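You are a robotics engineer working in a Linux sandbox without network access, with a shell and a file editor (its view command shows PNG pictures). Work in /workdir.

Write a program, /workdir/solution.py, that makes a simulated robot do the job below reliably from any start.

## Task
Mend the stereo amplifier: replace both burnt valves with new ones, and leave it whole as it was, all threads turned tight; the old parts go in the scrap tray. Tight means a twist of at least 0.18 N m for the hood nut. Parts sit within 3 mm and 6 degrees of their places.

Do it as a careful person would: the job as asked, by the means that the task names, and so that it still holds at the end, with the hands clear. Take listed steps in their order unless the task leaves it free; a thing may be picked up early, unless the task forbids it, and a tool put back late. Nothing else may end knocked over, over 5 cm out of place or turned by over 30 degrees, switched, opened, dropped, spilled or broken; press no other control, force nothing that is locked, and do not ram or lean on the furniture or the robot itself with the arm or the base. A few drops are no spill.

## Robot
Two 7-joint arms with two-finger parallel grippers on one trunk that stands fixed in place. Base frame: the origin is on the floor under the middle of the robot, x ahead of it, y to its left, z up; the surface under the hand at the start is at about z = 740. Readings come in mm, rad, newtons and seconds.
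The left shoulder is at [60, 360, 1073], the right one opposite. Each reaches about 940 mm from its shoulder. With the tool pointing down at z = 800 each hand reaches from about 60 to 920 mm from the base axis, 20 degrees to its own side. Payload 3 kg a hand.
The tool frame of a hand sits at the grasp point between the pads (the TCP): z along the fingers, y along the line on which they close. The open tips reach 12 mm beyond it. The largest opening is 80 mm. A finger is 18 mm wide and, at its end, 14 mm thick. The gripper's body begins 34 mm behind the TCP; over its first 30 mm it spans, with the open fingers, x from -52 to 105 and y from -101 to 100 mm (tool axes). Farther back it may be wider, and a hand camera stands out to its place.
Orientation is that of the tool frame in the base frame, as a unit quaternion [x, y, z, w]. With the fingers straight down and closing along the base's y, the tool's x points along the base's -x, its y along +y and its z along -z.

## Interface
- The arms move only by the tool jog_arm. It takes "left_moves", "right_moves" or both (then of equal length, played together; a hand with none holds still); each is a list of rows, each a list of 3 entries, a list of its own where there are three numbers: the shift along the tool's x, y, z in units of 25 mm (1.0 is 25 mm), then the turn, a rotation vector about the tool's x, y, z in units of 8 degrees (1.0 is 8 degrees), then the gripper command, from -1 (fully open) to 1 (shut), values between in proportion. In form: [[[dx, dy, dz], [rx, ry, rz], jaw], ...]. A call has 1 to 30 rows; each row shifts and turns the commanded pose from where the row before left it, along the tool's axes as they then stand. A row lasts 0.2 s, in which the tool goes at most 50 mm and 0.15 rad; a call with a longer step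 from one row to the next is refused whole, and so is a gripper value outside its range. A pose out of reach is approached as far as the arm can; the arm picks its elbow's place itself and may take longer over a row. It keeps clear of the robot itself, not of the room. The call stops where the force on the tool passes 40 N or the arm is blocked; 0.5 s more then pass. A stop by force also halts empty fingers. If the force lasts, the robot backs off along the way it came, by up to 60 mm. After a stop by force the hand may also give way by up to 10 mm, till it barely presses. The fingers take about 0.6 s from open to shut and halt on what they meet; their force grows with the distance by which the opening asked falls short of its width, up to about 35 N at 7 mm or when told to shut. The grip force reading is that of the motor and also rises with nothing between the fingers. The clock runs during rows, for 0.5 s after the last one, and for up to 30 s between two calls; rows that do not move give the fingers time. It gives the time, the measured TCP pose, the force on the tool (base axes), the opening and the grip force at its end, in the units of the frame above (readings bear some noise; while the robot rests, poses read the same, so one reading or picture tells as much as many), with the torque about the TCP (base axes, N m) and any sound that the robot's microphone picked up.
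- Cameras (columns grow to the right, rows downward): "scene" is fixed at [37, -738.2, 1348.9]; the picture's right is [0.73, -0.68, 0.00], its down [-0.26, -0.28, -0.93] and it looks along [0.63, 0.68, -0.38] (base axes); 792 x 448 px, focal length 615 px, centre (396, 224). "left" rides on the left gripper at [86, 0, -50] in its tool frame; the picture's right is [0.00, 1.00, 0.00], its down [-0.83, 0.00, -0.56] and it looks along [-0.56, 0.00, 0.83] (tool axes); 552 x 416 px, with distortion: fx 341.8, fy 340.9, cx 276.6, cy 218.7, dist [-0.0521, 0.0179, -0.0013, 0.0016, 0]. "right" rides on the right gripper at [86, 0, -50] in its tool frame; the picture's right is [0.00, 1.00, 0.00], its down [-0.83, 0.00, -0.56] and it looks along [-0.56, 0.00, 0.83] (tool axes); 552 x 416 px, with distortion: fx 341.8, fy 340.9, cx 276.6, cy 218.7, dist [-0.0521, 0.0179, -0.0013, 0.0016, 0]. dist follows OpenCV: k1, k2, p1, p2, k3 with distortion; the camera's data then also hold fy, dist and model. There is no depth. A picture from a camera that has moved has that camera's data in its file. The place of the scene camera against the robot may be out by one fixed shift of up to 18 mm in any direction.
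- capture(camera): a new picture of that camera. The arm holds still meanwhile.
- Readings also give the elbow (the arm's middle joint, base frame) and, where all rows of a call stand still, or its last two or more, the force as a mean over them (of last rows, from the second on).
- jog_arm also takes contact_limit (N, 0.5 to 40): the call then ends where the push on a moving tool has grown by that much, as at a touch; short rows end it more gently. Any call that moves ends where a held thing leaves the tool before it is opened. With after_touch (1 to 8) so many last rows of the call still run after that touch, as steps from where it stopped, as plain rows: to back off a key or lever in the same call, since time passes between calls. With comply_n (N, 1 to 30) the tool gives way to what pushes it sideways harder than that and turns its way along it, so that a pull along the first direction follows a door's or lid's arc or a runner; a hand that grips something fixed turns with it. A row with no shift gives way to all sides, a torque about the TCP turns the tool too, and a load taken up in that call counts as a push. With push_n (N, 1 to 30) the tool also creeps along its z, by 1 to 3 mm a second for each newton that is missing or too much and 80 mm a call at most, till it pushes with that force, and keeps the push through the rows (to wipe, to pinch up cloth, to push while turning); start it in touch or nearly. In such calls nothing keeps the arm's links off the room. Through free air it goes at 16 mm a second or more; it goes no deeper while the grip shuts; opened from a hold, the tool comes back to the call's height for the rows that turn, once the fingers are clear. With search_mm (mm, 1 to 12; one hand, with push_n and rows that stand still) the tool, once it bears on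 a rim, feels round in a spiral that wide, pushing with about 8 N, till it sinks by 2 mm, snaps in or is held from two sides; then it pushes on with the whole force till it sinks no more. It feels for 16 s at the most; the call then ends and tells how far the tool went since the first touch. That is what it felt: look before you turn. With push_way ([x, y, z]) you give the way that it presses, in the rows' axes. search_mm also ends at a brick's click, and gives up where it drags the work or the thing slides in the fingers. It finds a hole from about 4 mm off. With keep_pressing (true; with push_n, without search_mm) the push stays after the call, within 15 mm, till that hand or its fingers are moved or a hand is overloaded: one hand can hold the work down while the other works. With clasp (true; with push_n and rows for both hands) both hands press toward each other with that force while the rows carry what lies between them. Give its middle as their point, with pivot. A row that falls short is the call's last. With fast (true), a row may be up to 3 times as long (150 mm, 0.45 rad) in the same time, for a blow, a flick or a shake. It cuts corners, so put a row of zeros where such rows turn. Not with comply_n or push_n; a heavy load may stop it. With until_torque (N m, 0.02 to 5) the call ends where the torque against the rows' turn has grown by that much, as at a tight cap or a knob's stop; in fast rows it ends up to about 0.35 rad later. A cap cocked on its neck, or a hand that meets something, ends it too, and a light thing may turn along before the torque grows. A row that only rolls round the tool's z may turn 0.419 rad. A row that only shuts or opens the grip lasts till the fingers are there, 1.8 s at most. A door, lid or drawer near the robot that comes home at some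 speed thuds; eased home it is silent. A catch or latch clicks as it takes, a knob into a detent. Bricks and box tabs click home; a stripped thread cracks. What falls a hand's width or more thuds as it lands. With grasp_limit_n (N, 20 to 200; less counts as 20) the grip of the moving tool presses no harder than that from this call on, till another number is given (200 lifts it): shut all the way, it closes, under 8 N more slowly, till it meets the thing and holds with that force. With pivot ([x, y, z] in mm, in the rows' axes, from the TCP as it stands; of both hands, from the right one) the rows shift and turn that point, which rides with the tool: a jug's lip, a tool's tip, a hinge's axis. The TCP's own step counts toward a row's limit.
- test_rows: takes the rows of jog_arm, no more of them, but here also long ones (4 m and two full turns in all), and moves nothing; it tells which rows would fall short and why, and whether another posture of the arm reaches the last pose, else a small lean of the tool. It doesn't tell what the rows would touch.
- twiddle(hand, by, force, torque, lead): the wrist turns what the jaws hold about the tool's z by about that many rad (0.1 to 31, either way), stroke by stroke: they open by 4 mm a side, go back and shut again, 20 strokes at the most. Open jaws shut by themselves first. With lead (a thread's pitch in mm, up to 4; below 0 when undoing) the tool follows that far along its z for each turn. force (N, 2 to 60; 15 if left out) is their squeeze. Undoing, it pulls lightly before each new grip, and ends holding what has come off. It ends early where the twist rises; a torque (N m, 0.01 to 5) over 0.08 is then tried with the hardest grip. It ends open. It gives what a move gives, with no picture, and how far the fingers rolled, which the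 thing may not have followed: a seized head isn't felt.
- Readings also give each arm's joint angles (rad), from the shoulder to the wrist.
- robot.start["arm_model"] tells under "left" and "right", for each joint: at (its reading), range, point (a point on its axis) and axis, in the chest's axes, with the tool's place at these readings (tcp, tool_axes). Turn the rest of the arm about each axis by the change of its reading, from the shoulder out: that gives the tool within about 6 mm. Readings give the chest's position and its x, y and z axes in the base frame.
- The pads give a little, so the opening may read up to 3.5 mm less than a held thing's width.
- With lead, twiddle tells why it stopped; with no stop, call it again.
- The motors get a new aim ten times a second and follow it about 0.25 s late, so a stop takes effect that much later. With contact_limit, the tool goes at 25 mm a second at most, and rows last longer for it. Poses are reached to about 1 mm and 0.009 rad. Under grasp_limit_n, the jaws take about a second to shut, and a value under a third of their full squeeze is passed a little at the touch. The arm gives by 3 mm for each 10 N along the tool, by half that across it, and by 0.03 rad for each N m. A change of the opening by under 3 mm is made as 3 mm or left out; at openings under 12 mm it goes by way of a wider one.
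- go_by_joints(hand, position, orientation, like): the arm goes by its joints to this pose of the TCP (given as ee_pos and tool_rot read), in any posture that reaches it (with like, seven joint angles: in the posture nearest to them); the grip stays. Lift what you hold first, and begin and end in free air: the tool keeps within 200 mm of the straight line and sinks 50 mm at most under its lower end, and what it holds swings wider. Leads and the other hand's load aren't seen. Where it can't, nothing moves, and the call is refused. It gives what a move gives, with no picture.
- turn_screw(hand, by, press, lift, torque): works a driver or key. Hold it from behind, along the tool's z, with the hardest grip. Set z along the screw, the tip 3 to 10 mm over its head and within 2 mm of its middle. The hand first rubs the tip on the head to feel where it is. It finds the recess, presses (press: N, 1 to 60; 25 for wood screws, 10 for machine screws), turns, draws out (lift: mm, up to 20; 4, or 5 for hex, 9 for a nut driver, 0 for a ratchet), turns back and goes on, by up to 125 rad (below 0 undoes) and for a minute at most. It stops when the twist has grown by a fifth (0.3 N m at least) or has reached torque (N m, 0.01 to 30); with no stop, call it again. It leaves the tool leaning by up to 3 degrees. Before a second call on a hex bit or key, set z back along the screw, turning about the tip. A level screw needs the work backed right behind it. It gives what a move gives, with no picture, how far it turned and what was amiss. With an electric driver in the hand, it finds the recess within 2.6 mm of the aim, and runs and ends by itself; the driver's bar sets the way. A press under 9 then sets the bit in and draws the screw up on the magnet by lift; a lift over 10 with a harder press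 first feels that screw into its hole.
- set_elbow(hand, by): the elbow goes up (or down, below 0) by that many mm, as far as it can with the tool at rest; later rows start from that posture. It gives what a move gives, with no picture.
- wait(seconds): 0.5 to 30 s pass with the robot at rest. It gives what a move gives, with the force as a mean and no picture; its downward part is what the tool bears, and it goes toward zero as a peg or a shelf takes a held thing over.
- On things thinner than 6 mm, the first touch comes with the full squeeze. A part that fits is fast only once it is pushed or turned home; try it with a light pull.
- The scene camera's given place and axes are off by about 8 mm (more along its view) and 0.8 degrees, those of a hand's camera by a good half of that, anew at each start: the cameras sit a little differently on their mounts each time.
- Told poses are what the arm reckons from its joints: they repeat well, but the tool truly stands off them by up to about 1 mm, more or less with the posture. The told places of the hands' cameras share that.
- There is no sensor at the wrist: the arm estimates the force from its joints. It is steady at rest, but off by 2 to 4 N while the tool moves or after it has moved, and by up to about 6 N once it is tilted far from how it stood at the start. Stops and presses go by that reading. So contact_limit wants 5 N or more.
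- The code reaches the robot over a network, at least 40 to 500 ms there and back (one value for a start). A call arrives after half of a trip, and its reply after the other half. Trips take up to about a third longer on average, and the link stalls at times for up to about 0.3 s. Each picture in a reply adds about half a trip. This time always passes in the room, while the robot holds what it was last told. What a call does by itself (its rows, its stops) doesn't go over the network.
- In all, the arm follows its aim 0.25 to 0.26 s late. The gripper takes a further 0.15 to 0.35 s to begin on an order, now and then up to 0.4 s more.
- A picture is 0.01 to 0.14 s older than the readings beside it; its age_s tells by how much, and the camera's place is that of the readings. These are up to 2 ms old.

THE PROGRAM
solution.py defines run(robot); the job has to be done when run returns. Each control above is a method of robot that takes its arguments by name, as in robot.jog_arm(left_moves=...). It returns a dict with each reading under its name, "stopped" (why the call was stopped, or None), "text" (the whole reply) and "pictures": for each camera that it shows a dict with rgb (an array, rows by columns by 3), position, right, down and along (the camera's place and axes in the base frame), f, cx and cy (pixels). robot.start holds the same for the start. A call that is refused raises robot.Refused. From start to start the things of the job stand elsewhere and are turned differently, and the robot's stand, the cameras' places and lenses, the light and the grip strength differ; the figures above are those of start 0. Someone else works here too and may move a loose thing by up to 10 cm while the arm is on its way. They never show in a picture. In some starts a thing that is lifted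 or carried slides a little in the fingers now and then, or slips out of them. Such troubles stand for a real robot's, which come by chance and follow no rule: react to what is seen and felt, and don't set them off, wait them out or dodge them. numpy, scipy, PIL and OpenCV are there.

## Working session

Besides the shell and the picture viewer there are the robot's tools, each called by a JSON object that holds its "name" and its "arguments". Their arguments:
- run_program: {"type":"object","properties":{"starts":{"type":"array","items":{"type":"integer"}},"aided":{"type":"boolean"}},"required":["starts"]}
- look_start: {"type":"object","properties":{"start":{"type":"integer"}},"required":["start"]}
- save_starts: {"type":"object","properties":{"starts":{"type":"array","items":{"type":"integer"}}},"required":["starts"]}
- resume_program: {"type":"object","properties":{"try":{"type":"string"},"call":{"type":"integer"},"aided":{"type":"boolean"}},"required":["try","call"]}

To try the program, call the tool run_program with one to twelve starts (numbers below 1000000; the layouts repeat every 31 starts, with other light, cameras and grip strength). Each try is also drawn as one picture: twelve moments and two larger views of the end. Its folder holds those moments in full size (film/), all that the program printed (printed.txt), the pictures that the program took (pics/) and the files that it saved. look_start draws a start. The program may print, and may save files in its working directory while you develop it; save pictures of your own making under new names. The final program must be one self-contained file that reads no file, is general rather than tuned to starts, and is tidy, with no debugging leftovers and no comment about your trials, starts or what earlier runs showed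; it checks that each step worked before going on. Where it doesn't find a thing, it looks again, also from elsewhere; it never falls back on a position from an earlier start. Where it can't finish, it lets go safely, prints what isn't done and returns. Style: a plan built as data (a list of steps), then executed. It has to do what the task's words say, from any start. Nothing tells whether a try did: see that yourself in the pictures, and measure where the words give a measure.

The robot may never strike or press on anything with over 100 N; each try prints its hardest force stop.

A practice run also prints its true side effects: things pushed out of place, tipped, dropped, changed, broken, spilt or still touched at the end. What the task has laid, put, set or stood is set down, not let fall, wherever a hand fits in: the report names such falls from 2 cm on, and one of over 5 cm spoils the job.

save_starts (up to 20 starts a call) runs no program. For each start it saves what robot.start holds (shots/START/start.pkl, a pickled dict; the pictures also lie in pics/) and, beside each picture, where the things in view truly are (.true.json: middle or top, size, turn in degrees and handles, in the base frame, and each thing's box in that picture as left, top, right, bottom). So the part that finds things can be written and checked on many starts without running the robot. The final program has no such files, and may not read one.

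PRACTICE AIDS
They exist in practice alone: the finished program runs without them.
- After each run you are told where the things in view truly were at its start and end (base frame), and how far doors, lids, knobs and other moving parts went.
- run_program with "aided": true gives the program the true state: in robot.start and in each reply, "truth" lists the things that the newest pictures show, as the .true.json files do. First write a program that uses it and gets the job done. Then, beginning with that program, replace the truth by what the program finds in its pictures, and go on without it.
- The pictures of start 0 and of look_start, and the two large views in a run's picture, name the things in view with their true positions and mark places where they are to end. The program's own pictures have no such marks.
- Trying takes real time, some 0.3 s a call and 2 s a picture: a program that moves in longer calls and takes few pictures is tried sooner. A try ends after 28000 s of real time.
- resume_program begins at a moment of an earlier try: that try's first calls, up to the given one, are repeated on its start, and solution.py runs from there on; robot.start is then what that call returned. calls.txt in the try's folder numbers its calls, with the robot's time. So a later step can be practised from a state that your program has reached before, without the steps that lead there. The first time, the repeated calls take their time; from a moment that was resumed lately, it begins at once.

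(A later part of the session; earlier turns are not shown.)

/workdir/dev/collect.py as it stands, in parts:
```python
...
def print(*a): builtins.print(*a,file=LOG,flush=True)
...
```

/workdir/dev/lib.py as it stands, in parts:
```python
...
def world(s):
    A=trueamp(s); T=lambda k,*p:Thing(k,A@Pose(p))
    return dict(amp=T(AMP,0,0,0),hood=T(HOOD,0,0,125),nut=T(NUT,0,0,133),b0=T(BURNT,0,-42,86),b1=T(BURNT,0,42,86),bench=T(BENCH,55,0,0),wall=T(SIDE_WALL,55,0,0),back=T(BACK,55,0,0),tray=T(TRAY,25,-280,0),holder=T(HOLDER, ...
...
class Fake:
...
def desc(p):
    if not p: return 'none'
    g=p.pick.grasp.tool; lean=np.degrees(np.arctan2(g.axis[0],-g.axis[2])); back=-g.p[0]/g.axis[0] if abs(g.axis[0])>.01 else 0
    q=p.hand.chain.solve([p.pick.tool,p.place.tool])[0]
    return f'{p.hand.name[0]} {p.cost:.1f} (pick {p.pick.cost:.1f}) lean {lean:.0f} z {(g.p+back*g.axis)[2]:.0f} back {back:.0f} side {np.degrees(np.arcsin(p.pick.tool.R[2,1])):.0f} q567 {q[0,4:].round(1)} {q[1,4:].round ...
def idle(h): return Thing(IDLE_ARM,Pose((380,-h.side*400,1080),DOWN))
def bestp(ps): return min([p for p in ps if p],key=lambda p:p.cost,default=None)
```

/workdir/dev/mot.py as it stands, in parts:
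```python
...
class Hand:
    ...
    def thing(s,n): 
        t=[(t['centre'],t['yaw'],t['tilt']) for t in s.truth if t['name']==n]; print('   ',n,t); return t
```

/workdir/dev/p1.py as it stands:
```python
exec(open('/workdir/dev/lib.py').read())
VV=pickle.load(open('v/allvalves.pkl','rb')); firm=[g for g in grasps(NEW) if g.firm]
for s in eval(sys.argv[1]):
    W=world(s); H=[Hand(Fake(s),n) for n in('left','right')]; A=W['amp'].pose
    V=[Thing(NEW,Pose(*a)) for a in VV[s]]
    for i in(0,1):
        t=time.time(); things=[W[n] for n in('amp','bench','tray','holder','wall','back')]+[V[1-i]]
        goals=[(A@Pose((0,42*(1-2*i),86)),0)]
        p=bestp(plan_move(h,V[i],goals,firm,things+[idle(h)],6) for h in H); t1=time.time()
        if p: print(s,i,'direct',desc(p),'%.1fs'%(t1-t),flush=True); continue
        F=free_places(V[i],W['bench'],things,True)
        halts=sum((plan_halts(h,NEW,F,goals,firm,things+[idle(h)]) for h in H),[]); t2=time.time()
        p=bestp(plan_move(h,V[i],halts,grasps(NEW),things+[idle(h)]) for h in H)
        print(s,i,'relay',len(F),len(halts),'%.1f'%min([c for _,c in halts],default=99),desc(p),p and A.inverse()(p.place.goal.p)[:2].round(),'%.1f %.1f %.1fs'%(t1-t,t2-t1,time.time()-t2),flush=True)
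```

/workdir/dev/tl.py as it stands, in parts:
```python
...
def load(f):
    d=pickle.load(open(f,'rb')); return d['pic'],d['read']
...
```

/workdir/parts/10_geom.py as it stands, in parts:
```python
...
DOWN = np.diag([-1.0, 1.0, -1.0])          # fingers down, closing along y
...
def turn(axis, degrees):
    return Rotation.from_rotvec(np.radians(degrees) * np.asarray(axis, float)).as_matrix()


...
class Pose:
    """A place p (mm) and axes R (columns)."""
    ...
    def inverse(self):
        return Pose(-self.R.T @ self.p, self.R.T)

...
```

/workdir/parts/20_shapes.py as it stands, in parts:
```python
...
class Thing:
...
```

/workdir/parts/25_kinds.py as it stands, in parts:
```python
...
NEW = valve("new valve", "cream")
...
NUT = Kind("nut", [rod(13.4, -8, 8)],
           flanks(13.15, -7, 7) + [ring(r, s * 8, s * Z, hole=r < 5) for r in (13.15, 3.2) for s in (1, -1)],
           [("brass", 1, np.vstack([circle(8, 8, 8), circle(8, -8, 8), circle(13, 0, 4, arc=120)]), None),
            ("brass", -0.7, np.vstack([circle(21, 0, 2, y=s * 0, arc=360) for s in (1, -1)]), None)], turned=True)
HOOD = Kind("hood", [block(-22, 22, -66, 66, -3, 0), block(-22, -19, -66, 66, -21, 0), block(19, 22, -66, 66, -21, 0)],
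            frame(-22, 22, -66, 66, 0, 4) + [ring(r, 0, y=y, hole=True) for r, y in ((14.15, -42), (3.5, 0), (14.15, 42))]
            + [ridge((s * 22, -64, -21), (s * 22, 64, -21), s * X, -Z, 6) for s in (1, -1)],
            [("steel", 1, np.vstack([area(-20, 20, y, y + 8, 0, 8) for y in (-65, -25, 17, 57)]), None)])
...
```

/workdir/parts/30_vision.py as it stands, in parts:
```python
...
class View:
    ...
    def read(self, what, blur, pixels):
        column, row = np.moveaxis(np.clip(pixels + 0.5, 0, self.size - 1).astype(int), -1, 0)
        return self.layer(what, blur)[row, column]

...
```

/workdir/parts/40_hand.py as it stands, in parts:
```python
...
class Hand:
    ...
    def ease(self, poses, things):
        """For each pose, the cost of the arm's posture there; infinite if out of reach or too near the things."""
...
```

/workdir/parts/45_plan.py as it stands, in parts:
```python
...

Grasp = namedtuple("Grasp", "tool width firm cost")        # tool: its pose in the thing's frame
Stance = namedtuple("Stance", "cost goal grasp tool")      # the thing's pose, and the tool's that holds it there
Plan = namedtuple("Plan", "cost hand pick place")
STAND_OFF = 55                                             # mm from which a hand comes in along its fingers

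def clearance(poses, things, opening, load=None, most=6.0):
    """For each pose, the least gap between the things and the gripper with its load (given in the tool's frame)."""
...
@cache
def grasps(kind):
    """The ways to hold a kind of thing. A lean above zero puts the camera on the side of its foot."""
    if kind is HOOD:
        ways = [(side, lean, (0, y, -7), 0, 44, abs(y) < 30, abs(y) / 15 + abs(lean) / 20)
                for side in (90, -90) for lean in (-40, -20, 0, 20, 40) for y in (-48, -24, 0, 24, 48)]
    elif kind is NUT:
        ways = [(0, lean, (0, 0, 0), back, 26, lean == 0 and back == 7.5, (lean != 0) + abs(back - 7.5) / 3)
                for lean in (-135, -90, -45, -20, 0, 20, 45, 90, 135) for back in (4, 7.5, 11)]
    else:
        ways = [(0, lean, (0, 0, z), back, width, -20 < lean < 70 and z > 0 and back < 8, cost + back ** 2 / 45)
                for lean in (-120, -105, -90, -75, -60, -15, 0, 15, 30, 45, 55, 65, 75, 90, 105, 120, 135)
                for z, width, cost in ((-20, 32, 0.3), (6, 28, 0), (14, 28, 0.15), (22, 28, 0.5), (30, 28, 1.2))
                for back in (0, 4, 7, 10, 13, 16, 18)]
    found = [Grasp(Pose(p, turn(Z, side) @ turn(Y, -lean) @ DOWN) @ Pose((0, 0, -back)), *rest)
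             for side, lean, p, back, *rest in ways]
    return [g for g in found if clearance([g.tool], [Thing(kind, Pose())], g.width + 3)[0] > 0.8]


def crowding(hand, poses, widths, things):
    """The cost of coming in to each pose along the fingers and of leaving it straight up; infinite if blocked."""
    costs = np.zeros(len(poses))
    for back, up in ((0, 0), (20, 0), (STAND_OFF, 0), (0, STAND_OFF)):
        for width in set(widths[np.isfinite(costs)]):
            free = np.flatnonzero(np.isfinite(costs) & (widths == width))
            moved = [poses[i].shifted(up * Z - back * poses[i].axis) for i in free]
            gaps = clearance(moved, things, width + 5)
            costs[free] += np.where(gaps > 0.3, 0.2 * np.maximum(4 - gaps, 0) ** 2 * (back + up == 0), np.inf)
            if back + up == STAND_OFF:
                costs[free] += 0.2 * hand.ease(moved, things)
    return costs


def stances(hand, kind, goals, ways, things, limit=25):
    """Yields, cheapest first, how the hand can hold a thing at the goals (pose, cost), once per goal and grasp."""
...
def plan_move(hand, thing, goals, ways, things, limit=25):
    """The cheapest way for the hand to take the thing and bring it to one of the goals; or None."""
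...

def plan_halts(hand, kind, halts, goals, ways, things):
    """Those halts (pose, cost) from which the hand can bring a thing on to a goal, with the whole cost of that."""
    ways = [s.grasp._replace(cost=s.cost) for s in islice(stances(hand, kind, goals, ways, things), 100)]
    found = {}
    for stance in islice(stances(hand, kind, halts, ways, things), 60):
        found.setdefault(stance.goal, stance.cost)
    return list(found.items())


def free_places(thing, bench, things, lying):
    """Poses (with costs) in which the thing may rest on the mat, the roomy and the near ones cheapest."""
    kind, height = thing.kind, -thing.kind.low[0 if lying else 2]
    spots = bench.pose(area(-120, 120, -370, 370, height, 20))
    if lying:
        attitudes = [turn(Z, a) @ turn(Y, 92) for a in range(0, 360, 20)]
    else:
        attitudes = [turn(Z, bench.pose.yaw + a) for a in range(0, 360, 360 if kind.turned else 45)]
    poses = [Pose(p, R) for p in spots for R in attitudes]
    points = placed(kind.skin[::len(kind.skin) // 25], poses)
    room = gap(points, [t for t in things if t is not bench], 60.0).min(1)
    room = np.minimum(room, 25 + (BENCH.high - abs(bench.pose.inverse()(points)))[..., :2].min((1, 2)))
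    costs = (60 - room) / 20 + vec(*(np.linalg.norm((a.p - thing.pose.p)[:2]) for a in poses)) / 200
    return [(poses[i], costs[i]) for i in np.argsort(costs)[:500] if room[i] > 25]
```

```bash
cd /workdir && kill -- -$(cat /tmp/bash_jobs.1000/2083291a69f1/pid); python - <<'E'
s=open('parts/45_plan.py').read()
s=s.replace('''def plan_halts(hand, kind, halts, goals, ways, things):
    """Those halts (pose, cost) from which the hand can bring a thing on to a goal, with the whole cost of that."""
    ways = [s.grasp._replace(cost=s.cost) for s in islice(stances(hand, kind, goals, ways, things), 100)]
    found = {}
    for stance in islice(stances(hand, kind, halts, ways, things), 60):
        found.setdefault(stance.goal, stance.cost)
    return list(found.items())
''','''def plan_halts(hand, kind, halts, goals, things):
    """Those halts (pose, cost) from which the usual grip brings a thing on to a goal, with the whole cost of that."""
    ways = [s.grasp._replace(cost=s.cost) for s in islice(stances(hand, kind, goals, grasps(kind, USUAL), things), 2)]
    return [(s.goal, s.cost) for s in islice(stances(hand, kind, halts, ways, things), 40)]
''')
i=s.index("@cache\ndef grasps"); j=s.index("def crowding")
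s=s[:i]+'''@cache
def grasps(kind, worst):
    """The ways to hold a kind of thing. A lean above zero puts the camera on the side of its foot."""
    if kind is HOOD:
        ways = [(side, lean, (0, y, -7), 0, 44, abs(y) / 15 + abs(lean) / 20, y == lean == 0, abs(y) < 30)
                for side in (90, -90) for lean in (-40, -20, 0, 20, 40) for y in (-48, -24, 0, 24, 48)]
    elif kind is NUT:
        ways = [(0, lean, (0, 0, 0), back, 26, (lean != 0) + abs(back - 7.5) / 3, lean == 0 and back == 7.5, False)
                for lean in (-135, -90, -45, -20, 0, 20, 45, 90, 135) for back in (4, 7.5, 11)]
    else:
        ways = [(0, lean, (0, 0, z), back, width, cost + back ** 2 / 45,
                 (lean, z, back) == (45, 14, 7), -20 < lean < 70 and z > 0 and back < 8)
                for lean in (-120, -105, -90, -75, -60, -15, 0, 15, 30, 45, 55, 65, 75, 90, 105, 120, 135)
                for z, width, cost in ((-20, 32, 0.3), (6, 28, 0), (14, 28, 0.15), (22, 28, 0.5), (30, 28, 1.2))
                for back in (0, 4, 7, 10, 13, 16, 18)]
    found = [Grasp(Pose(p, turn(Z, side) @ turn(Y, -lean) @ DOWN) @ Pose((0, 0, -back)), width, cost)
             for side, lean, p, back, width, cost, usual, firm in ways if (usual, usual or firm, True)[worst]]
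    return [g for g in found if clearance([g.tool], [Thing(kind, Pose())], g.width + 3)[0] > 0.8]


'''+s[j:]
s=s.replace('"tool width firm cost")        #','"tool width cost")             #')
s=s.replace("STAND_OFF = 55 ","USUAL, FIRM, MAKESHIFT = range(3)                          # ranks of grasps\nSTAND_OFF = 55 ")
s=s.replace("np.minimum(room, 25 + (","np.minimum(room, 10 + (")
open('parts/45_plan.py','w').write(s)
s=open('dev/p1.py').read()
s=s.replace("firm=[g for g in grasps(NEW) if g.firm]","firm=grasps(NEW,FIRM)").replace("F,goals,firm,","F,goals,").replace("grasps(NEW),","grasps(NEW,MAKESHIFT),")
open('dev/p1.py','w').write(s)
E
export OMP_NUM_THREADS=1; (python dev/p1.py 'range(0,31,2)' > v/p0.txt 2>&1 & python dev/p1.py 'range(1,31,2)' > v/p1.txt 2>&1; wait); sort -n v/p0.txt v/p1.txt | grep -v direct
```

```text
0 0 relay 455 40 2.6 l 3.9 (pick 1.0) lean 75 z 22 back 4 side 0 q567 [0.3 1.1 1.1] [-0.2  0.9 -1.9] [125. 360.] 0.2 1.4 1.5s
0 1 relay 476 37 5.0 l 7.3 (pick 1.3) lean 90 z 6 back 4 side 7 q567 [ 0.   0.8 -2.4] [-0.   0.5 -2.1] [-55. 360.] 0.1 1.7 1.8s
1 0 relay 500 40 2.4 l 2.7 (pick 0.1) lean -90 z 6 back 0 side -0 q567 [ 0.   0.7 -1.5] [-0.   0.9 -1.5] [125. 240.] 0.3 0.9 1.5s
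2 1 relay 447 36 3.9 l 11.0 (pick 6.6) lean -90 z -20 back 16 side -7 q567 [-0.3  0.5 -2.6] [-0.   0.2  0.4] [-35. 360.] 0.1 1.0 2.7s
3 1 relay 500 2 6.0 l 13.6 (pick 6.7) lean 75 z 22 back 13 side -22 q567 [ 0.5  0.9 -0.1] [-0.7  0.4 -1.3] [-55. 360.] 0.2 0.7 2.6s
4 1 relay 497 65 2.7 l 7.9 (pick 4.6) lean -105 z 6 back 7 side 15 q567 [ 0.1  0.2 -2.8] [-0.   1.3  0. ] [145. 240.] 0.1 2.1 3.2s
5 0 relay 467 40 2.7 l 3.1 (pick 0.4) lean 90 z 6 back 4 side -0 q567 [-0.   0.4 -0.6] [-0.   0.6 -1.1] [105. 360.] 0.3 0.6 1.9s
7 0 relay 500 40 2.6 l 2.9 (pick 0.2) lean -90 z 6 back 0 side -0 q567 [ 0.   0.4 -1.6] [ 0.   0.4 -2.7] [-55. 360.] 0.3 0.8 2.0s
7 1 relay 500 0 99.0 none None 0.5 0.8 1.3s
8 0 relay 500 40 2.9 l 6.9 (pick 4.0) lean -90 z 30 back 4 side -0 q567 [ 0.   0.7 -2.9] [-0.   0.9  1.1] [145. 340.] 0.2 1.8 2.5s
9 0 relay 500 40 2.5 l 2.7 (pick 0.1) lean 90 z 6 back -0 side 0 q567 [0.  0.7 0.6] [-0.   0.9 -1.7] [125. 360.] 0.2 1.4 1.1s
11 1 relay 500 0 99.0 none None 0.2 0.7 1.5s
12 0 relay 471 40 2.5 l 7.1 (pick 4.6) lean 90 z 6 back 10 side -23 q567 [ 0.   1.3 -1.4] [-0.   0.7 -1.4] [105. 360.] 0.1 1.3 2.4s
12 1 relay 477 1 5.8 none None 0.1 0.7 1.7s
13 1 relay 480 40 3.3 r 4.2 (pick 0.5) lean -90 z 14 back 4 side 0 q567 [-0.2  0.5 -0.6] [-0.1  1.   1.2] [145. 220.] 0.3 1.2 2.2s
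14 1 relay 500 0 99.0 none None 0.1 0.8 0.9s
15 0 relay 500 40 2.4 l 2.5 (pick 0.1) lean 90 z 6 back -0 side -0 q567 [-0.   0.7 -0.6] [-0.1  0.7 -1.3] [105. 360.] 0.2 0.8 1.0s
15 1 relay 371 40 4.1 l 5.1 (pick 0.3) lean -90 z -20 back 0 side -0 q567 [-0.   0.5 -1. ] [-0.   0.4  0.5] [-55. 360.] 0.2 1.0 3.1s
16 1 relay 500 72 3.0 l 7.7 (pick 4.5) lean 90 z -20 back 10 side -15 q567 [ 0.7  0.3 -0.4] [-0.1  0.4 -2.9] [165. 240.] 0.2 1.5 3.9s
17 1 relay 500 0 99.0 none None 0.1 0.7 1.6s
18 0 relay 500 60 3.4 r 4.1 (pick 0.4) lean 90 z 6 back 4 side 0 q567 [-0.1  0.7  0. ] [-0.1  0.6 -2.8] [-55. 360.] 0.2 1.3 2.5s
18 1 relay 500 40 2.8 r 6.9 (pick 4.1) lean 105 z 30 back 7 side -8 q567 [-0.4  0.5  1.4] [ 0.3  0.7 -1.6] [145. 220.] 0.1 0.7 2.3s
19 1 relay 500 3 3.8 l 4.3 (pick 0.6) lean -90 z -20 back 0 side -0 q567 [-0.   0.4 -1.7] [-0.1  0.7  0.3] [145. 240.] 0.2 0.7 2.8s
20 0 relay 500 40 2.6 l 4.3 (pick 0.8) lean -90 z -20 back 0 side -0 q567 [-0.   0.8 -0.1] [-0.   0.6  1.1] [-55. 360.] 0.1 1.7 2.3s
20 1 relay 499 40 4.2 l 12.2 (pick 6.2) lean -90 z -20 back 13 side -8 q567 [-0.   1.2 -1.9] [-0.1  0.8 -1.1] [ 85. 200.] 0.1 1.7 2.1s
21 1 relay 500 0 99.0 none None 0.1 0.8 2.9s
22 1 relay 484 7 5.7 l 6.1 (pick 0.4) lean 105 z 6 back 4 side -0 q567 [ 0.2  0.7 -1.7] [ 0.2  0.7 -2.6] [-55. 360.] 0.1 0.8 1.8s
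23 1 relay 500 1 7.0 l 9.0 (pick 1.9) lean 105 z -20 back 7 side 7 q567 [ 0.2  1.  -2.8] [ 0.2  0.7 -2.7] [-55. 360.] 0.2 0.7 2.2s
24 0 relay 500 40 2.6 l 2.9 (pick 0.4) lean -90 z 6 back 4 side -0 q567 [ 0.   0.7 -2.6] [-0.   0.9  1.4] [125. 360.] 0.1 1.5 1.1s
24 1 relay 500 0 99.0 none None 0.2 0.7 1.4s
25 0 relay 500 41 2.8 l 3.0 (pick 0.1) lean -90 z 6 back 0 side -0 q567 [-0.   0.5 -0.1] [-0.   0.9  1.4] [125. 360.] 0.4 1.3 1.0s
25 1 relay 500 40 4.9 l 8.1 (pick 3.0) lean -90 z 22 back 0 side 0 q567 [-0.1  0.6  0.3] [ 0.   0.9 -1.3] [125. 240.] 0.2 1.4 2.5s
26 1 relay 500 40 4.7 l 8.9 (pick 2.7) lean 90 z 6 back 7 side -15 q567 [ 0.2  1.1 -0.5] [ 0.   0.9 -2.1] [125. 320.] 0.1 1.6 1.8s
27 1 relay 500 41 3.6 l 5.0 (pick 1.0) lean -120 z -20 back 4 side 0 q567 [0.2 1.  0.4] [-0.8  0.7 -0.9] [125. 240.] 0.1 1.1 1.8s
28 1 relay 500 2 3.2 l 3.5 (pick 0.3) lean -90 z -20 back 0 side 0 q567 [-0.1  0.6  1.3] [-0.1  0.7  0.3] [145. 240.] 0.1 0.8 2.4s
29 0 relay 500 40 2.3 l 2.4 (pick 0.0) lean 90 z 6 back -0 side 0 q567 [0.2 0.7 0.8] [-0.   0.6 -1.1] [105. 340.] 0.3 0.8 1.0s
30 0 relay 414 40 2.6 l 3.0 (pick 0.4) lean -75 z 6 back 4 side -0 q567 [ 0.2  1.1 -2.1] [-0.3  0.8  1.1] [145. 360.] 0.1 1.0 1.0s
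30 1 relay 465 51 3.6 l 4.5 (pick 0.3) lean 90 z -20 back -0 side -0 q567 [-0.1  1.  -0.4] [-0.1  0.6 -2.9] [-15. 360.] 0.1 1.6 1.8s
```

```bash
cd /workdir && cat > dev/p2.py <<'E'
exec(open('/workdir/dev/lib.py').read())
for s in (7,0,16,18,30,27):
    W=world(s); H=[Hand(Fake(s),n) for n in('left','right')]; A=W['amp'].pose
    print('layout',s,A.p,'   azimuth of the hand from the socket:',np.arange(0,360,20))
    for v in(42,-42):
        things=[W[n] for n in('amp','bench','tray','holder','wall','back')]+[Thing(NEW,A@Pose((0,-v,86)))]
        for lean in (45,55,-45):
          for h in H:
            g=Pose((0,0,14),turn(Y,-lean)@DOWN)@Pose((0,0,-7))
            P=[A@Pose((0,v,86),turn(Z,a+180*(lean>0)))@g for a in range(0,360,20)]
            e=h.ease(P,things+[idle(h)]); c=crowding(h,P,np.full(len(P),28.),things)
            print(f'{v:4d} {lean:3d}',h.name[0],' '.join(' -- ' if not np.isfinite(a) else ' xx ' if not np.isfinite(b) else f'{a+b:4.1f}' for a,b in zip(e,c)))
E
python dev/p2.py
```

```text
layout 7 [654. -48. 748.]    azimuth of the hand from the socket: [  0  20  40  60  80 100 120 140 160 180 200 220 240 260 280 300 320 340]
  42  45 l  --   --   xx   0.4  0.5  0.8  3.8  3.5  5.1  --   --   --   --   --   --   --   --   -- 
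  42  45 r  --   --   --   --   --   --   --   --   --   --   xx   xx   xx   xx   xx   xx   xx   -- 
  42  55 l  --   --   xx   xx   xx   xx   2.9  --   --   --   --   --   --   --   --   --   --   -- 
  42  55 r  --   --   --   --   --   --   --   --   --   --   --   --   xx   xx   xx   xx   xx   -- 
  42 -45 l  --   --   xx   0.6  0.5  0.8  3.8  4.2  xx   3.4  xx   xx   xx   xx   --   --   --   -- 
  42 -45 r  --   --   --   --   --   0.4  0.3  0.5  0.7  3.6  xx   xx   xx   xx   xx   xx   xx   -- 
 -42  45 l  --   --   xx   xx   xx   xx   xx   xx   xx   xx   --   --   --   --   --   --   --   -- 
 -42  45 r  --   --   --   --   --   --   --   --   --   --   --   5.7  2.1  0.6  0.4  0.2  xx   xx 
 -42  55 l  --   --   --   xx   xx   xx   xx   --   --   --   --   --   --   --   --   --   --   -- 
 -42  55 r  --   --   --   --   --   --   --   --   --   --   --   --   2.1  0.9  0.5  xx   xx   -- 
 -42 -45 l  --   --   xx   xx   xx   xx   xx   xx   xx   2.3  0.5  0.3  0.5  --   --   --   --   -- 
 -42 -45 r  --   --   --   xx   xx   xx   xx   xx   xx   4.9  --   5.8  2.1  0.6  0.4  0.2  1.0  xx 
layout 0 [754.  52. 748.]    azimuth of the hand from the socket: [  0  20  40  60  80 100 120 140 160 180 200 220 240 260 280 300 320 340]
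  42  45 l  --   --   --   0.7  0.4  0.5  1.4  4.0  2.5  --   xx   --   --   --   --   --   --   -- 
  42  45 r  --   --   --   --   --   --   --   --   1.5  2.8  xx   xx   xx   xx   xx   --   --   -- 
  42  55 l  --   --   --   xx   xx   xx   1.6  xx   --   --   --   --   --   --   --   --   --   -- 
  42  55 r  --   --   --   --   --   --   --   --   xx   --   xx   xx   xx   xx   xx   --   --   -- 
  42 -45 l  --   --   --   1.0  0.4  0.5  1.4  --   3.4  5.8  xx   xx   xx   xx   --   --   --   -- 
  42 -45 r  --   --   --   --   --   --   --   --   0.4  2.3  xx   xx   xx   xx   xx   --   --   -- 
 -42  45 l  --   --   --   --   xx   xx   xx   xx   xx   5.5  2.2  2.4  --   --   --   --   --   -- 
 -42  45 r  --   --   --   --   --   --   --   xx   xx   5.0  2.1  1.9  2.3  0.3  0.2  --   --   -- 
 -42  55 l  --   --   --   --   xx   xx   xx   xx   xx   --   --   --   --   --   --   --   --   -- 
 -42  55 r  --   --   --   --   --   --   --   --   --   --   xx   4.7  3.1  0.6  0.3  --   --   -- 
 -42 -45 l  --   --   --   --   xx   xx   xx   --   xx   4.2  0.5  0.4  0.6  --   --   --   --   -- 
 -42 -45 r  --   --   --   --   --   --   xx   xx   xx   3.8  2.2  --   2.8  0.3  0.2  --   --   -- 
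layout 16 [454.   2. 748.]    azimuth of the hand from the socket: [  0  20  40  60  80 100 120 140 160 180 200 220 240 260 280 300 320 340]
  42  45 l  xx   xx   xx   0.6  0.9  1.5  4.0  --   --   --   --   --   --   --   xx   xx   xx   xx 
  42  45 r  xx   xx   xx   1.3  2.2  --   --   --   --   --   --   --   --   xx   xx   xx   xx   xx 
  42  55 l  xx   xx   xx   xx   xx   xx   3.2  --   xx   --   --   --   --   --   xx   xx   xx   xx 
  42  55 r  xx   xx   xx   xx   xx   --   --   --   --   --   --   --   --   xx   xx   xx   xx   xx 
  42 -45 l  xx   xx   xx   0.9  0.9  1.5  4.0  --   xx   2.8  xx   xx   xx   xx   xx   xx   xx   xx 
  42 -45 r  xx   xx   xx   0.5  0.2  0.3  0.3  0.4  0.7  2.4  --   --   --   xx   xx   xx   xx   xx 
 -42  45 l  xx   xx   xx   xx   xx   xx   --   --   --   --   --   --   --   --   2.1  1.2  xx   xx 
 -42  45 r  xx   xx   xx   xx   xx   --   --   --   --   --   --   --   4.1  1.4  0.8  0.4  xx   xx 
 -42  55 l  xx   xx   xx   xx   xx   xx   --   --   --   --   --   --   --   --   xx   xx   xx   xx 
 -42  55 r  xx   xx   xx   xx   xx   --   --   --   --   --   xx   --   3.2  1.6  0.9  xx   xx   xx 
 -42 -45 l  xx   xx   xx   xx   xx   xx   --   --   --   2.5  0.7  0.4  0.3  0.1  0.1  0.0  0.9  xx 
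 -42 -45 r  xx   xx   xx   xx   xx   xx   xx   xx   xx   2.8  3.8  --   4.1  1.4  0.8  0.4  1.1  xx 
layout 18 [ 499. -426.  748.]    azimuth of the hand from the socket: [  0  20  40  60  80 100 120 140 160 180 200 220 240 260 280 300 320 340]
  42  45 l  --   --   --   --   --   --   --   0.8  --   --   --   --   --   --   --   --   --   -- 
  42  45 r  xx   xx   xx   1.6  xx   --   --   --   --   --   --   --   xx   xx   xx   xx   xx   xx 
  42  55 l  --   --   --   --   --   --   1.9  1.9  1.8  3.2  xx   --   --   --   --   --   --   -- 
  42  55 r  xx   xx   xx   xx   xx   --   --   --   --   --   xx   --   xx   xx   xx   xx   xx   xx 
  42 -45 l  --   --   --   --   --   --   --   --   --   --   --   --   --   --   --   --   --   -- 
  42 -45 r  xx   xx   xx   0.4  0.2  0.3  0.3  0.5  0.8  2.7  xx   --   xx   xx   xx   xx   xx   xx 
 -42  45 l  --   --   --   --   --   --   --   --   --   --   --   --   --   --   --   --   --   -- 
 -42  45 r  xx   xx   xx   xx   xx   --   --   --   --   --   --   --   xx   1.2  0.7  0.4  xx   xx 
 -42  55 l  --   --   --   --   --   --   --   xx   xx   3.2  --   --   --   --   --   --   --   -- 
 -42  55 r  xx   xx   xx   xx   xx   --   --   --   --   xx   --   --   --   1.3  0.8  xx   xx   xx 
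 -42 -45 l  --   --   --   --   --   --   --   --   --   --   --   --   --   --   --   --   --   -- 
 -42 -45 r  xx   xx   xx   xx   xx   xx   xx   xx   xx   xx   --   --   xx   1.2  0.7  0.4  1.1  xx 
layout 30 [ 704. -148.  748.]    azimuth of the hand from the socket: [  0  20  40  60  80 100 120 140 160 180 200 220 240 260 280 300 320 340]
  42  45 l  --   --   --   1.2  0.4  0.5  2.9  1.9  3.7  3.5  xx   xx   --   --   --   --   --   -- 
  42  45 r  --   --   --   --   --   --   --   --   --   xx   xx   xx   xx   xx   xx   xx   xx   -- 
  42  55 l  --   --   --   --   xx   xx   5.1  2.9  xx   --   --   --   --   --   --   --   --   -- 
  42  55 r  --   --   --   --   --   --   --   --   --   --   --   --   xx   xx   xx   xx   --   -- 
  42 -45 l  --   --   --   1.5  0.4  0.8  --   3.0  3.6  2.2  xx   xx   --   --   --   --   --   -- 
  42 -45 r  --   --   --   --   xx   0.4  0.3  0.5  0.9  5.5  xx   xx   xx   xx   xx   xx   xx   -- 
 -42  45 l  --   --   --   --   xx   xx   xx   xx   xx   2.1  1.8  --   --   --   --   --   --   -- 
 -42  45 r  --   --   --   --   --   --   --   --   --   7.3  3.4  4.1  0.8  0.5  0.3  0.2  xx   -- 
 -42  55 l  --   --   --   --   xx   xx   xx   xx   xx   xx   2.5  --   --   --   --   --   --   -- 
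 -42  55 r  --   --   --   --   --   --   --   --   --   --   --   --   1.7  0.6  0.4  xx   xx   -- 
 -42 -45 l  --   --   --   --   xx   xx   --   xx   xx   1.7  0.8  --   --   --   --   --   --   -- 
 -42 -45 r  --   --   --   xx   xx   xx   xx   xx   xx   9.0  4.0  4.1  0.8  0.5  0.3  0.2  xx   -- 
layout 27 [504.  52. 748.]    azimuth of the hand from the socket: [  0  20  40  60  80 100 120 140 160 180 200 220 240 260 280 300 320 340]
  42  45 l  xx   xx   xx   0.5  0.8  1.2  2.6  --   --   --   --   --   --   --   --   xx   xx   xx 
  42  45 r  xx   xx   --   --   --   --   --   --   --   --   --   --   xx   xx   xx   xx   xx   xx 
  42  55 l  xx   xx   xx   xx   xx   xx   2.7  --   --   --   --   --   --   --   --   xx   xx   xx 
  42  55 r  xx   --   --   --   --   --   --   --   --   --   --   --   --   xx   xx   xx   xx   xx 
  42 -45 l  xx   xx   xx   0.8  0.8  1.2  2.6  --   --   3.2  xx   xx   xx   xx   xx   xx   xx   xx 
  42 -45 r  xx   xx   --   --   xx   --   0.2  0.4  0.6  2.3  xx   --   xx   xx   xx   xx   xx   xx 
 -42  45 l  xx   xx   xx   xx   xx   xx   --   --   --   --   --   --   --   --   --   1.5  xx   xx 
 -42  45 r  xx   xx   xx   xx   --   --   --   --   --   --   --   --   --   1.3  0.7  0.4  xx   xx 
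 -42  55 l  xx   xx   xx   xx   xx   xx   --   --   --   --   --   --   --   --   --   xx   xx   xx 
 -42  55 r  xx   xx   xx   xx   --   --   --   --   --   --   --   --   --   1.5  0.9  xx   xx   xx 
 -42 -45 l  xx   xx   xx   xx   xx   xx   --   --   --   2.7  0.8  0.5  0.3  0.2  0.1  0.0  0.9  xx 
 -42 -45 r  xx   xx   xx   xx   xx   xx   xx   xx   xx   2.6  --   --   --   1.3  0.7  0.4  1.1  xx 
```

```bash
cd /workdir && sed -i 's/for i in np.argsort(costs)\[:500\] if room\[i\] > 25\]/for i in np.flatnonzero(room > 25)]/; s#for a in poses)) / 200#for a in poses)) / 400#' parts/45_plan.py && cat > dev/p1.py <<'E'
exec(open('/workdir/dev/lib.py').read())
VV=pickle.load(open('v/allvalves.pkl','rb')); firm=grasps(NEW,FIRM)
for s in eval(sys.argv[1]):
    W=world(s); H=[Hand(Fake(s),n) for n in('left','right')]; A=W['amp'].pose
    V=[Thing(NEW,Pose(*a)) for a in VV[s]]
    for i in(0,1):
        t=time.time(); things=[W[n] for n in('amp','bench','tray','holder','wall','back')]+[V[1-i]]
        goals=[(A@Pose((0,-42,86)),0)]
        p=bestp(plan_move(h,V[i],goals,firm,things+[idle(h)],6) for h in H); t1=time.time()
        if p: print(s,i,'direct',desc(p),'%.1fs'%(t1-t),flush=True); continue
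        F=free_places(V[i],W['bench'],things,True)
        hh=[plan_halts(h,NEW,F,goals,things+[idle(h)]) for h in H]; halts=sum(hh,[]); t2=time.time()
        p=bestp(plan_move(h,V[i],halts,grasps(NEW,MAKESHIFT),things+[idle(h)]) for h in H)
        print(s,i,'relay',len(F),[(len(x),round(float(min([c for _,c in x],default=99)),1)) for x in hh],desc(p),p and A.inverse()(p.place.goal.p)[:2].round(),'%.1f %.1f %.1fs'%(t1-t,t2-t1,time.time()-t2),flush=True)
E
export OMP_NUM_THREADS=1; (python dev/p1.py 'range(0,31,2)' > v/p0.txt 2>&1 & python dev/p1.py 'range(1,31,2)' > v/p1.txt 2>&1; wait); sort -n v/p0.txt v/p1.txt | sed 's/q567.*\] \[\(.*\)\] \[/[/'
```

```text
0 0 relay 817 [(40, 4.2), (7, 6.8)] l 5.5 (pick 1.0) lean 75 z 22 back 4 side 0 [125. 360.] 0.2 1.8 1.3s
0 1 relay 889 [(40, 4.9), (7, 6.5)] l 6.7 (pick 1.3) lean 90 z 6 back 4 side 7 [-55. 360.] 0.1 2.0 1.7s
1 0 relay 1170 [(40, 4.2), (40, 3.7)] l 3.9 (pick 0.1) lean -90 z 6 back 0 side -0 [-15. 360.] 0.3 2.2 1.5s
1 1 direct l 2.6 (pick 0.0) lean 45 z 6 back -0 side -0 q567 [-0.3  0.9 -0.8] [-1.1  0.7  1.9] 1.2s
2 0 relay 1100 [(0, 99.0), (40, 3.4)] l 3.7 (pick 0.1) lean -90 z 6 back 0 side -0 [145. 240.] 0.6 1.5 1.5s
2 1 relay 814 [(0, 99.0), (40, 3.3)] r 9.9 (pick 6.6) lean -90 z -20 back 16 side -7 [ 165. -300.] 0.1 1.1 2.4s
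3 0 direct l 3.9 (pick 3.2) lean 45 z 30 back 7 side 0 q567 [1.3 0.8 0.5] [ 1.   0.8 -2.1] 0.7s
3 1 relay 1144 [(0, 99.0), (40, 3.3)] l 12.1 (pick 8.0) lean 90 z 22 back 16 side -22 [-55. 360.] 0.1 1.7 2.6s
4 0 direct r 2.8 (pick 2.3) lean 55 z 30 back 4 side 0 q567 [-0.7  1.  -1.3] [ 0.8  1.3 -2.5] 0.5s
4 1 relay 939 [(40, 5.7), (40, 2.4)] r 7.1 (pick 3.7) lean -105 z 6 back 7 side 15 [ 165. -340.] 0.1 2.3 3.1s
5 0 relay 891 [(0, 99.0), (40, 3.7)] l 5.0 (pick 0.4) lean 90 z 6 back 4 side -0 [-55. 280.] 0.2 1.4 1.6s
5 1 direct l 3.3 (pick 2.6) lean 45 z 30 back 7 side 0 q567 [0.5 1.5 0.6] [ 1.   0.8 -2.2] 0.7s
6 0 direct l 4.1 (pick 3.6) lean 45 z 30 back 7 side 0 q567 [1.7 0.7 0.5] [ 0.8  0.8 -1.9] 0.7s
6 1 direct r 2.7 (pick 2.2) lean 55 z 30 back 4 side 0 q567 [-1.   0.5 -1.4] [ 0.8  1.3 -2.3] 0.6s
7 0 relay 1150 [(0, 99.0), (40, 3.7)] l 4.3 (pick 0.4) lean -105 z 6 back 4 side -0 [-55. 360.] 0.3 1.8 1.9s
7 1 relay 1091 [(0, 99.0), (40, 3.5)] r 3.6 (pick 0.1) lean -90 z 6 back 0 side 0 [ 165. -340.] 0.4 1.7 1.5s
8 0 relay 1180 [(40, 4.7), (37, 4.2)] l 8.3 (pick 4.0) lean -90 z 30 back 4 side -0 [-35. 180.] 0.2 2.7 2.3s
8 1 direct l 0.2 (pick 0.2) lean 0 z 14 back 0 side 0 q567 [-0.   0.7  0.6] [-0.1  1.  -0.3] 3.4s
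9 0 relay 1155 [(40, 4.6), (36, 4.9)] l 4.7 (pick 0.1) lean 90 z 6 back -0 side 0 [125. 360.] 0.2 2.1 1.0s
9 1 direct r 2.4 (pick 2.1) lean 45 z 14 back 4 side 0 q567 [-0.8  1.1 -1.3] [ 0.7  1.2 -2.1] 0.7s
10 0 direct l 3.6 (pick 3.1) lean 45 z 30 back 7 side -0 q567 [-1.3  0.8 -0.7] [ 0.7  0.9 -1.8] 0.8s
10 1 direct r 2.7 (pick 2.4) lean 45 z 6 back 4 side -0 q567 [-1.5  0.4 -1.1] [ 0.7  1.3 -2.2] 1.0s
11 0 direct r 2.8 (pick 2.4) lean 45 z 22 back 4 side 0 q567 [-0.8  0.8 -1.5] [ 0.7  1.2 -2.3] 0.5s
11 1 relay 1082 [(0, 99.0), (40, 3.3)] l 4.7 (pick 0.4) lean -90 z 6 back 4 side -0 [-35. 180.] 0.2 1.6 1.9s
12 0 relay 840 [(0, 99.0), (40, 3.6)] l 9.7 (pick 4.6) lean 90 z 6 back 10 side -23 [-55. 180.] 0.2 1.5 2.2s
12 1 relay 894 [(0, 99.0), (40, 3.4)] l 7.8 (pick 1.4) lean -105 z -20 back 7 side 0 [-55. 180.] 0.1 1.5 2.0s
13 0 direct r 3.4 (pick 2.4) lean 55 z 14 back 4 side -0 q567 [-0.7  0.2 -2. ] [ 1.2  1.  -2.6] 0.7s
13 1 relay 973 [(0, 99.0), (40, 2.8)] r 3.6 (pick 0.1) lean -90 z 6 back 0 side 0 [ 165. -300.] 0.3 1.0 2.4s
14 0 direct r 1.7 (pick 1.3) lean 45 z 14 back -0 side 0 q567 [-1.3  0.9 -0.9] [ 0.8  1.  -2.2] 0.6s
14 1 relay 1150 [(0, 99.0), (40, 3.3)] r 14.3 (pick 11.0) lean -90 z 30 back 16 side -30 [ 165. -300.] 0.1 1.9 2.2s
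15 0 relay 1154 [(0, 99.0), (40, 3.6)] l 4.4 (pick 0.1) lean 90 z 6 back -0 side -0 [-55. 340.] 0.2 1.8 1.0s
15 1 relay 687 [(0, 99.0), (40, 3.4)] r 4.6 (pick 0.9) lean 75 z -20 back 4 side 0 [ 165. -360.] 0.2 1.4 3.1s
16 0 direct l 1.9 (pick 0.6) lean 45 z 6 back 4 side -0 q567 [-0.5  1.1 -0.3] [-0.2  1.7 -3.2] 0.7s
16 1 relay 1051 [(40, 3.0), (40, 2.7)] l 7.3 (pick 4.5) lean 90 z -20 back 10 side -15 [165. 260.] 0.1 1.4 3.5s
17 0 direct l 3.5 (pick 2.9) lean 45 z 30 back 7 side 0 q567 [1.  0.9 0.6] [ 0.8  1.  -2. ] 0.7s
17 1 relay 1105 [(0, 99.0), (36, 4.1)] l 9.9 (pick 2.5) lean -75 z 22 back 7 side -8 [-55. 180.] 0.1 1.5 1.8s
18 0 relay 1101 [(0, 99.0), (40, 2.6)] r 3.0 (pick 0.4) lean 90 z 6 back 4 side 0 [145. 300.] 0.1 0.6 2.2s
18 1 relay 1080 [(0, 99.0), (40, 2.5)] r 6.6 (pick 4.1) lean 105 z 30 back 7 side -8 [145. 220.] 0.1 0.6 2.1s
19 0 direct l 3.1 (pick 2.5) lean 45 z 30 back 7 side 0 q567 [0.2 1.6 0.2] [ 0.9  0.8 -2. ] 0.6s
19 1 relay 1056 [(0, 99.0), (40, 3.3)] r 3.8 (pick 0.4) lean 90 z -20 back -0 side 0 [ 165. -300.] 0.2 1.6 2.5s
20 0 relay 993 [(40, 3.9), (7, 4.7)] l 5.5 (pick 0.8) lean -90 z -20 back 0 side -0 [-55. 360.] 0.1 2.1 2.1s
20 1 relay 939 [(40, 4.0), (8, 4.6)] l 11.4 (pick 6.2) lean -90 z -20 back 13 side -8 [-55. 180.] 0.1 2.1 1.9s
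21 0 direct r 3.7 (pick 2.9) lean 55 z 14 back 4 side -0 q567 [-0.2 -0.1 -2.8] [ 1.   1.1 -2.3] 0.9s
21 1 relay 1108 [(0, 99.0), (40, 3.3)] r 4.2 (pick 0.5) lean -120 z 6 back 4 side 0 [ 165. -360.] 0.1 1.5 2.9s
22 0 relay 1006 [(0, 99.0), (40, 3.7)] l 4.3 (pick 0.1) lean 90 z 6 back -0 side -0 [-55. 280.] 0.5 1.6 0.9s
22 1 relay 900 [(0, 99.0), (40, 3.3)] l 4.6 (pick 0.3) lean 90 z -20 back -0 side -0 [-55. 280.] 0.1 1.5 1.8s
23 0 direct r 1.6 (pick 1.3) lean 45 z 6 back 4 side 0 q567 [-1.   0.8 -1.2] [ 0.7  1.1 -2.2] 0.8s
23 1 relay 1148 [(0, 99.0), (40, 3.4)] none None 0.1 1.6 3.0s
24 0 relay 1019 [(0, 99.0), (38, 4.5)] l 5.7 (pick 0.4) lean -90 z 6 back 4 side -0 [-55. 180.] 0.1 1.7 1.1s
24 1 relay 1054 [(0, 99.0), (38, 4.1)] l 5.4 (pick 0.4) lean -90 z 6 back 4 side -0 [-55. 180.] 0.3 1.7 1.7s
25 0 relay 1062 [(40, 4.7), (39, 4.9)] l 4.9 (pick 0.1) lean -90 z 6 back 0 side -0 [125. 360.] 0.3 2.2 1.0s
25 1 relay 1077 [(40, 4.6), (36, 4.0)] l 7.2 (pick 3.0) lean -90 z 22 back 0 side 0 [-35. 180.] 0.1 2.2 2.5s
26 0 relay 1137 [(40, 4.5), (7, 6.9)] l 5.1 (pick 0.1) lean 90 z 6 back -0 side -0 [-55. 360.] 0.4 2.1 1.0s
26 1 relay 1094 [(40, 4.4), (7, 6.5)] l 8.4 (pick 2.7) lean 90 z 6 back 7 side -15 [125. 320.] 0.1 2.1 1.7s
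27 0 direct l 2.9 (pick 1.3) lean 45 z 6 back 4 side 0 q567 [1.4 0.8 0.2] [-0.3  1.7 -3.3] 0.7s
27 1 relay 1102 [(40, 3.4), (40, 3.4)] l 4.6 (pick 1.0) lean 120 z -20 back 4 side -0 [ 165. -300.] 0.1 1.8 1.8s
28 0 direct r 3.5 (pick 2.8) lean 55 z 14 back 7 side -0 q567 [0.4 0.6 1.7] [ 1.1  1.  -2.4] 0.8s
28 1 relay 1094 [(0, 99.0), (40, 3.0)] l 3.4 (pick 0.3) lean -90 z -20 back 0 side 0 [145. 240.] 0.2 1.9 2.5s
29 0 relay 1160 [(0, 99.0), (40, 3.6)] l 5.3 (pick 0.0) lean 90 z 6 back -0 side 0 [-55. 300.] 0.3 1.9 1.0s
29 1 direct r 1.8 (pick 1.4) lean 45 z 14 back 4 side -0 q567 [-1.3  0.6 -1.1] [ 0.8  1.  -2.2] 0.7s
30 0 relay 767 [(40, 3.2), (40, 3.6)] l 3.6 (pick 0.4) lean -75 z 6 back 4 side -0 [145. 360.] 0.1 2.2 0.9s
30 1 relay 858 [(40, 3.3), (40, 3.7)] l 4.1 (pick 0.3) lean 90 z -20 back -0 side -0 [-15. 360.] 0.1 2.3 2.0s
```

```bash
cd /workdir && tail -40 runs/012_start3/printed.txt | cut -c1-420; sed -n '/^def run/,$p' runs/012_start3/solution.py; tail -15 runs/009_start3/printed.txt | cut -c1-400
```

```text
288.3 r grip0 p [ 740.7 -350.2  763.8] e [ 0.7 -0.2  0.3] r [-0.08 -0.08  0.  ] F [-1.6  1.6  0. ] T [-0.07  0.05  0.2 ] w 25.9 g 43.8  
290.1 r go p [ 739.1 -350.7  930.4] e [-0.9 -0.7  0.4] r [-0.16 -0.    0.  ] F [-1.1 -1.  -0.7] T [0.09 0.09 0.13] w 25.9 g 43.6  
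292.8 r go p [604.4   1.3 929.9] e [ 0.4 -0.7 -0.1] r [-0.24 -0.08  0.  ] F [-0.3  0.3 -1.5] T [-0.04  0.08  0.18] w 25.9 g 43.9  
    hood nut [([604.0, 2.0, 922.0], 95.0, 0)]
293.8 r go p [604.6   1.8 906.3] e [ 0.6 -0.2  0.3] r [-0.08 -0.24  0.  ] F [-1.3  0.   0. ] T [0.07 0.05 0.09] w 25.9 g 44.1  
    hood nut [([604.0, 2.0, 898.0], 95.0, 0)]
296.1 r go p [604.5   1.8 894.7] e [ 0.5 -0.2  8.7] r [-0.08 -0.08  0.  ] F [ 0.1 -1.   0.8] T [0.21 0.1  0.25] w 25.9 g 44.0 stopped in row 7 (right hand): the force on the tool changed by as much as was asked; the commanded pose now lies on the row's line, as far along as the tool got 
    hood nut [([604.0, 2.0, 887.0], 95.0, 0)]
313.6 r search p [604.5   1.7 894.7] e [ 0.  -0.1  0. ] r [ 0.16 -0.33 -1.46] F [ 0.6 -0.6  6.4] T [0.27 0.25 0.15] w 25.9 g 44.3  {'the right tool went since the first touch': [0.0, 0.0, 0.0]}
    hood nut [([604.0, 2.0, 887.0], 94.0, 0)]
380.4 r tw p [604.6   2.1 894.4] e [ 0.1  0.4 -0.3] r [ -0.64  -0.37 179.35] F [-1.5 -0.1  0.3] T [0.01 0.   0.08] w 40.7 g 0.1  {'fingers rolled': 18.85, 'strokes': 7}
    hood nut [([604.0, 2.0, 884.0], 98.0, 0)]
445.6 r tw p [604.5   2.  893.9] e [-0.1 -0.1 -0.5] r [ 0.15 -0.81 -0.08] F [-1.5 -0.6  1.1] T [0.08 0.05 0.09] w 40.3 g 0.0  {'fingers rolled': 15.708, 'strokes': 6}
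    hood nut [([604.0, 2.0, 881.0], -70.0, 0)]
482.6 r tw p [604.1   1.2 893.8] e [-0.4 -0.8 -0.1] r [   1.77    1.25 -177.15] F [ 0.  -0.7  0.4] T [0.02 0.27 0.12] w 38.5 g 0.0 the twist at the wrist rose to the torque asked for {'fingers rolled': 3.892, 'strokes': 4}
    hood nut [([604.0, 2.0, 881.0], 68.0, 0)]
time_s: 482.6
left_ee_pos: [500.4, 379.6, 1100.2]
left_tool_rot: [0.0, 1.0, 0.0, 0.0]
left_ft_force: [-0.2, 0.2, -1.9]
left_mean force: [-0.07, 0.24, -1.75]
left_wrist_torque: [-0.09, 0.14, -0.02]
left_width: 79.9
left_gripper_force: 0.0
left_joint angles: [0.021, -0.346, -0.059, 2.361, -0.023, 1.126, -0.024]
left_elbow: [30.1, 365.9, 1397.9]
right_ee_pos: [604.1, 1.2, 893.8]
right_tool_rot: [0.711, -0.703, -0.001, -0.005]
right_ft_force: [0.0, -0.7, 0.4]
right_mean force: [-0.11, -0.64, 0.43]
right_wrist_torque: [0.02, 0.27, 0.12]
right_width: 38.5
right_gripper_force: 0.0
right_joint angles: [0.291, 0.546, 0.323, 1.808, -0.225, 0.812, -0.857]
right_elbow: [274.0, -267.9, 1302.1]
chest position: [0.2, -0.1, 1073.0]
chest axes: [[1.0, 0.0, 0.0], [0.0, 1.0, 0.0], [0.0, 0.0, 1.0]]
fingers rolled: 3.892
strokes: 4
stopped: the twist at the wrist rose to the torque asked for
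def run(robot):
    R=Hand(robot,'right')
    T=turn(Z,90)@DOWN
    R.grip(40)
    R.go(Pose((740,-350,930),T)); R.go(Pose((740,-350,800),T)); R.snap('a6'); t=R.thing('hood nut'); x,y,z=t[0][0]
    R.go(Pose((x,y,763.5),T),step=10,contact_limit=8); R.grip(0); R.snap('a7')
    R.go(Pose((740,-350,930),T)); R.go(Pose((604,2,930),T)); R.snap('a8'); t=R.thing('hood nut')
    if R.rd('width')<10: return
    d=vec(604,2,0)-vec(*t[0][0]); d[2]=0
    R.go(R.aim.shifted(d-24*Z)); R.snap('a9'); R.thing('hood nut')
    R.go(R.aim.shifted(-20*Z),step=2,contact_limit=5); R.snap('a10'); R.thing('hood nut')
    R.follow([R.aim]*5,push_n=8,search_mm=4,what='search'); R.snap('a11'); R.thing('hood nut')
    for i in range(3):
        R.last=robot.twiddle(hand='right',by=19,force=25,lead=1.0,torque=0.3); R.rep('tw'); R.aim=R.pose
        R.snap(f'b{i}'); R.thing('hood nut')
        if R.last['stopped']: break
    print(R.last['text'])
right_ft_force: [-0.7, 0.5, 1.2]
right_mean force: [-0.56, 0.54, 1.16]
right_wrist_torque: [0.12, 0.1, 0.15]
right_width: 46.4
right_gripper_force: 0.0
right_joint angles: [-1.417, 1.127, 1.85, 2.166, -1.054, 1.539, 0.798]
right_elbow: [181.0, -619.9, 1228.9]
left joints allow a turn about the tool's z of: [2.793, -4.363]
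the left tool went since the first touch: [0.7, 0.1, -10.1]
chest position: [-0.1, 0.1, 1073.3]
chest axes: [[1.0, 0.0, 0.0], [0.0, 1.0, 0.0], [0.0, 0.0, 1.0]]
heard: snap
stopped in row 5 (left hand): it sank and bears again, or is held from two sides; the commanded pose is now the measured one
    new valve [([606.0, 43.0, 835.0], 163.0, 3)]
[{'name': 'new valve', 'centre': [606.0, 43.0, 835.0], 'size': [32.0, 32.0, 88.0], 'yaw': 163.0, 'tilt': 3, 'foot_top_z': [790.0, 879.0]}]
```

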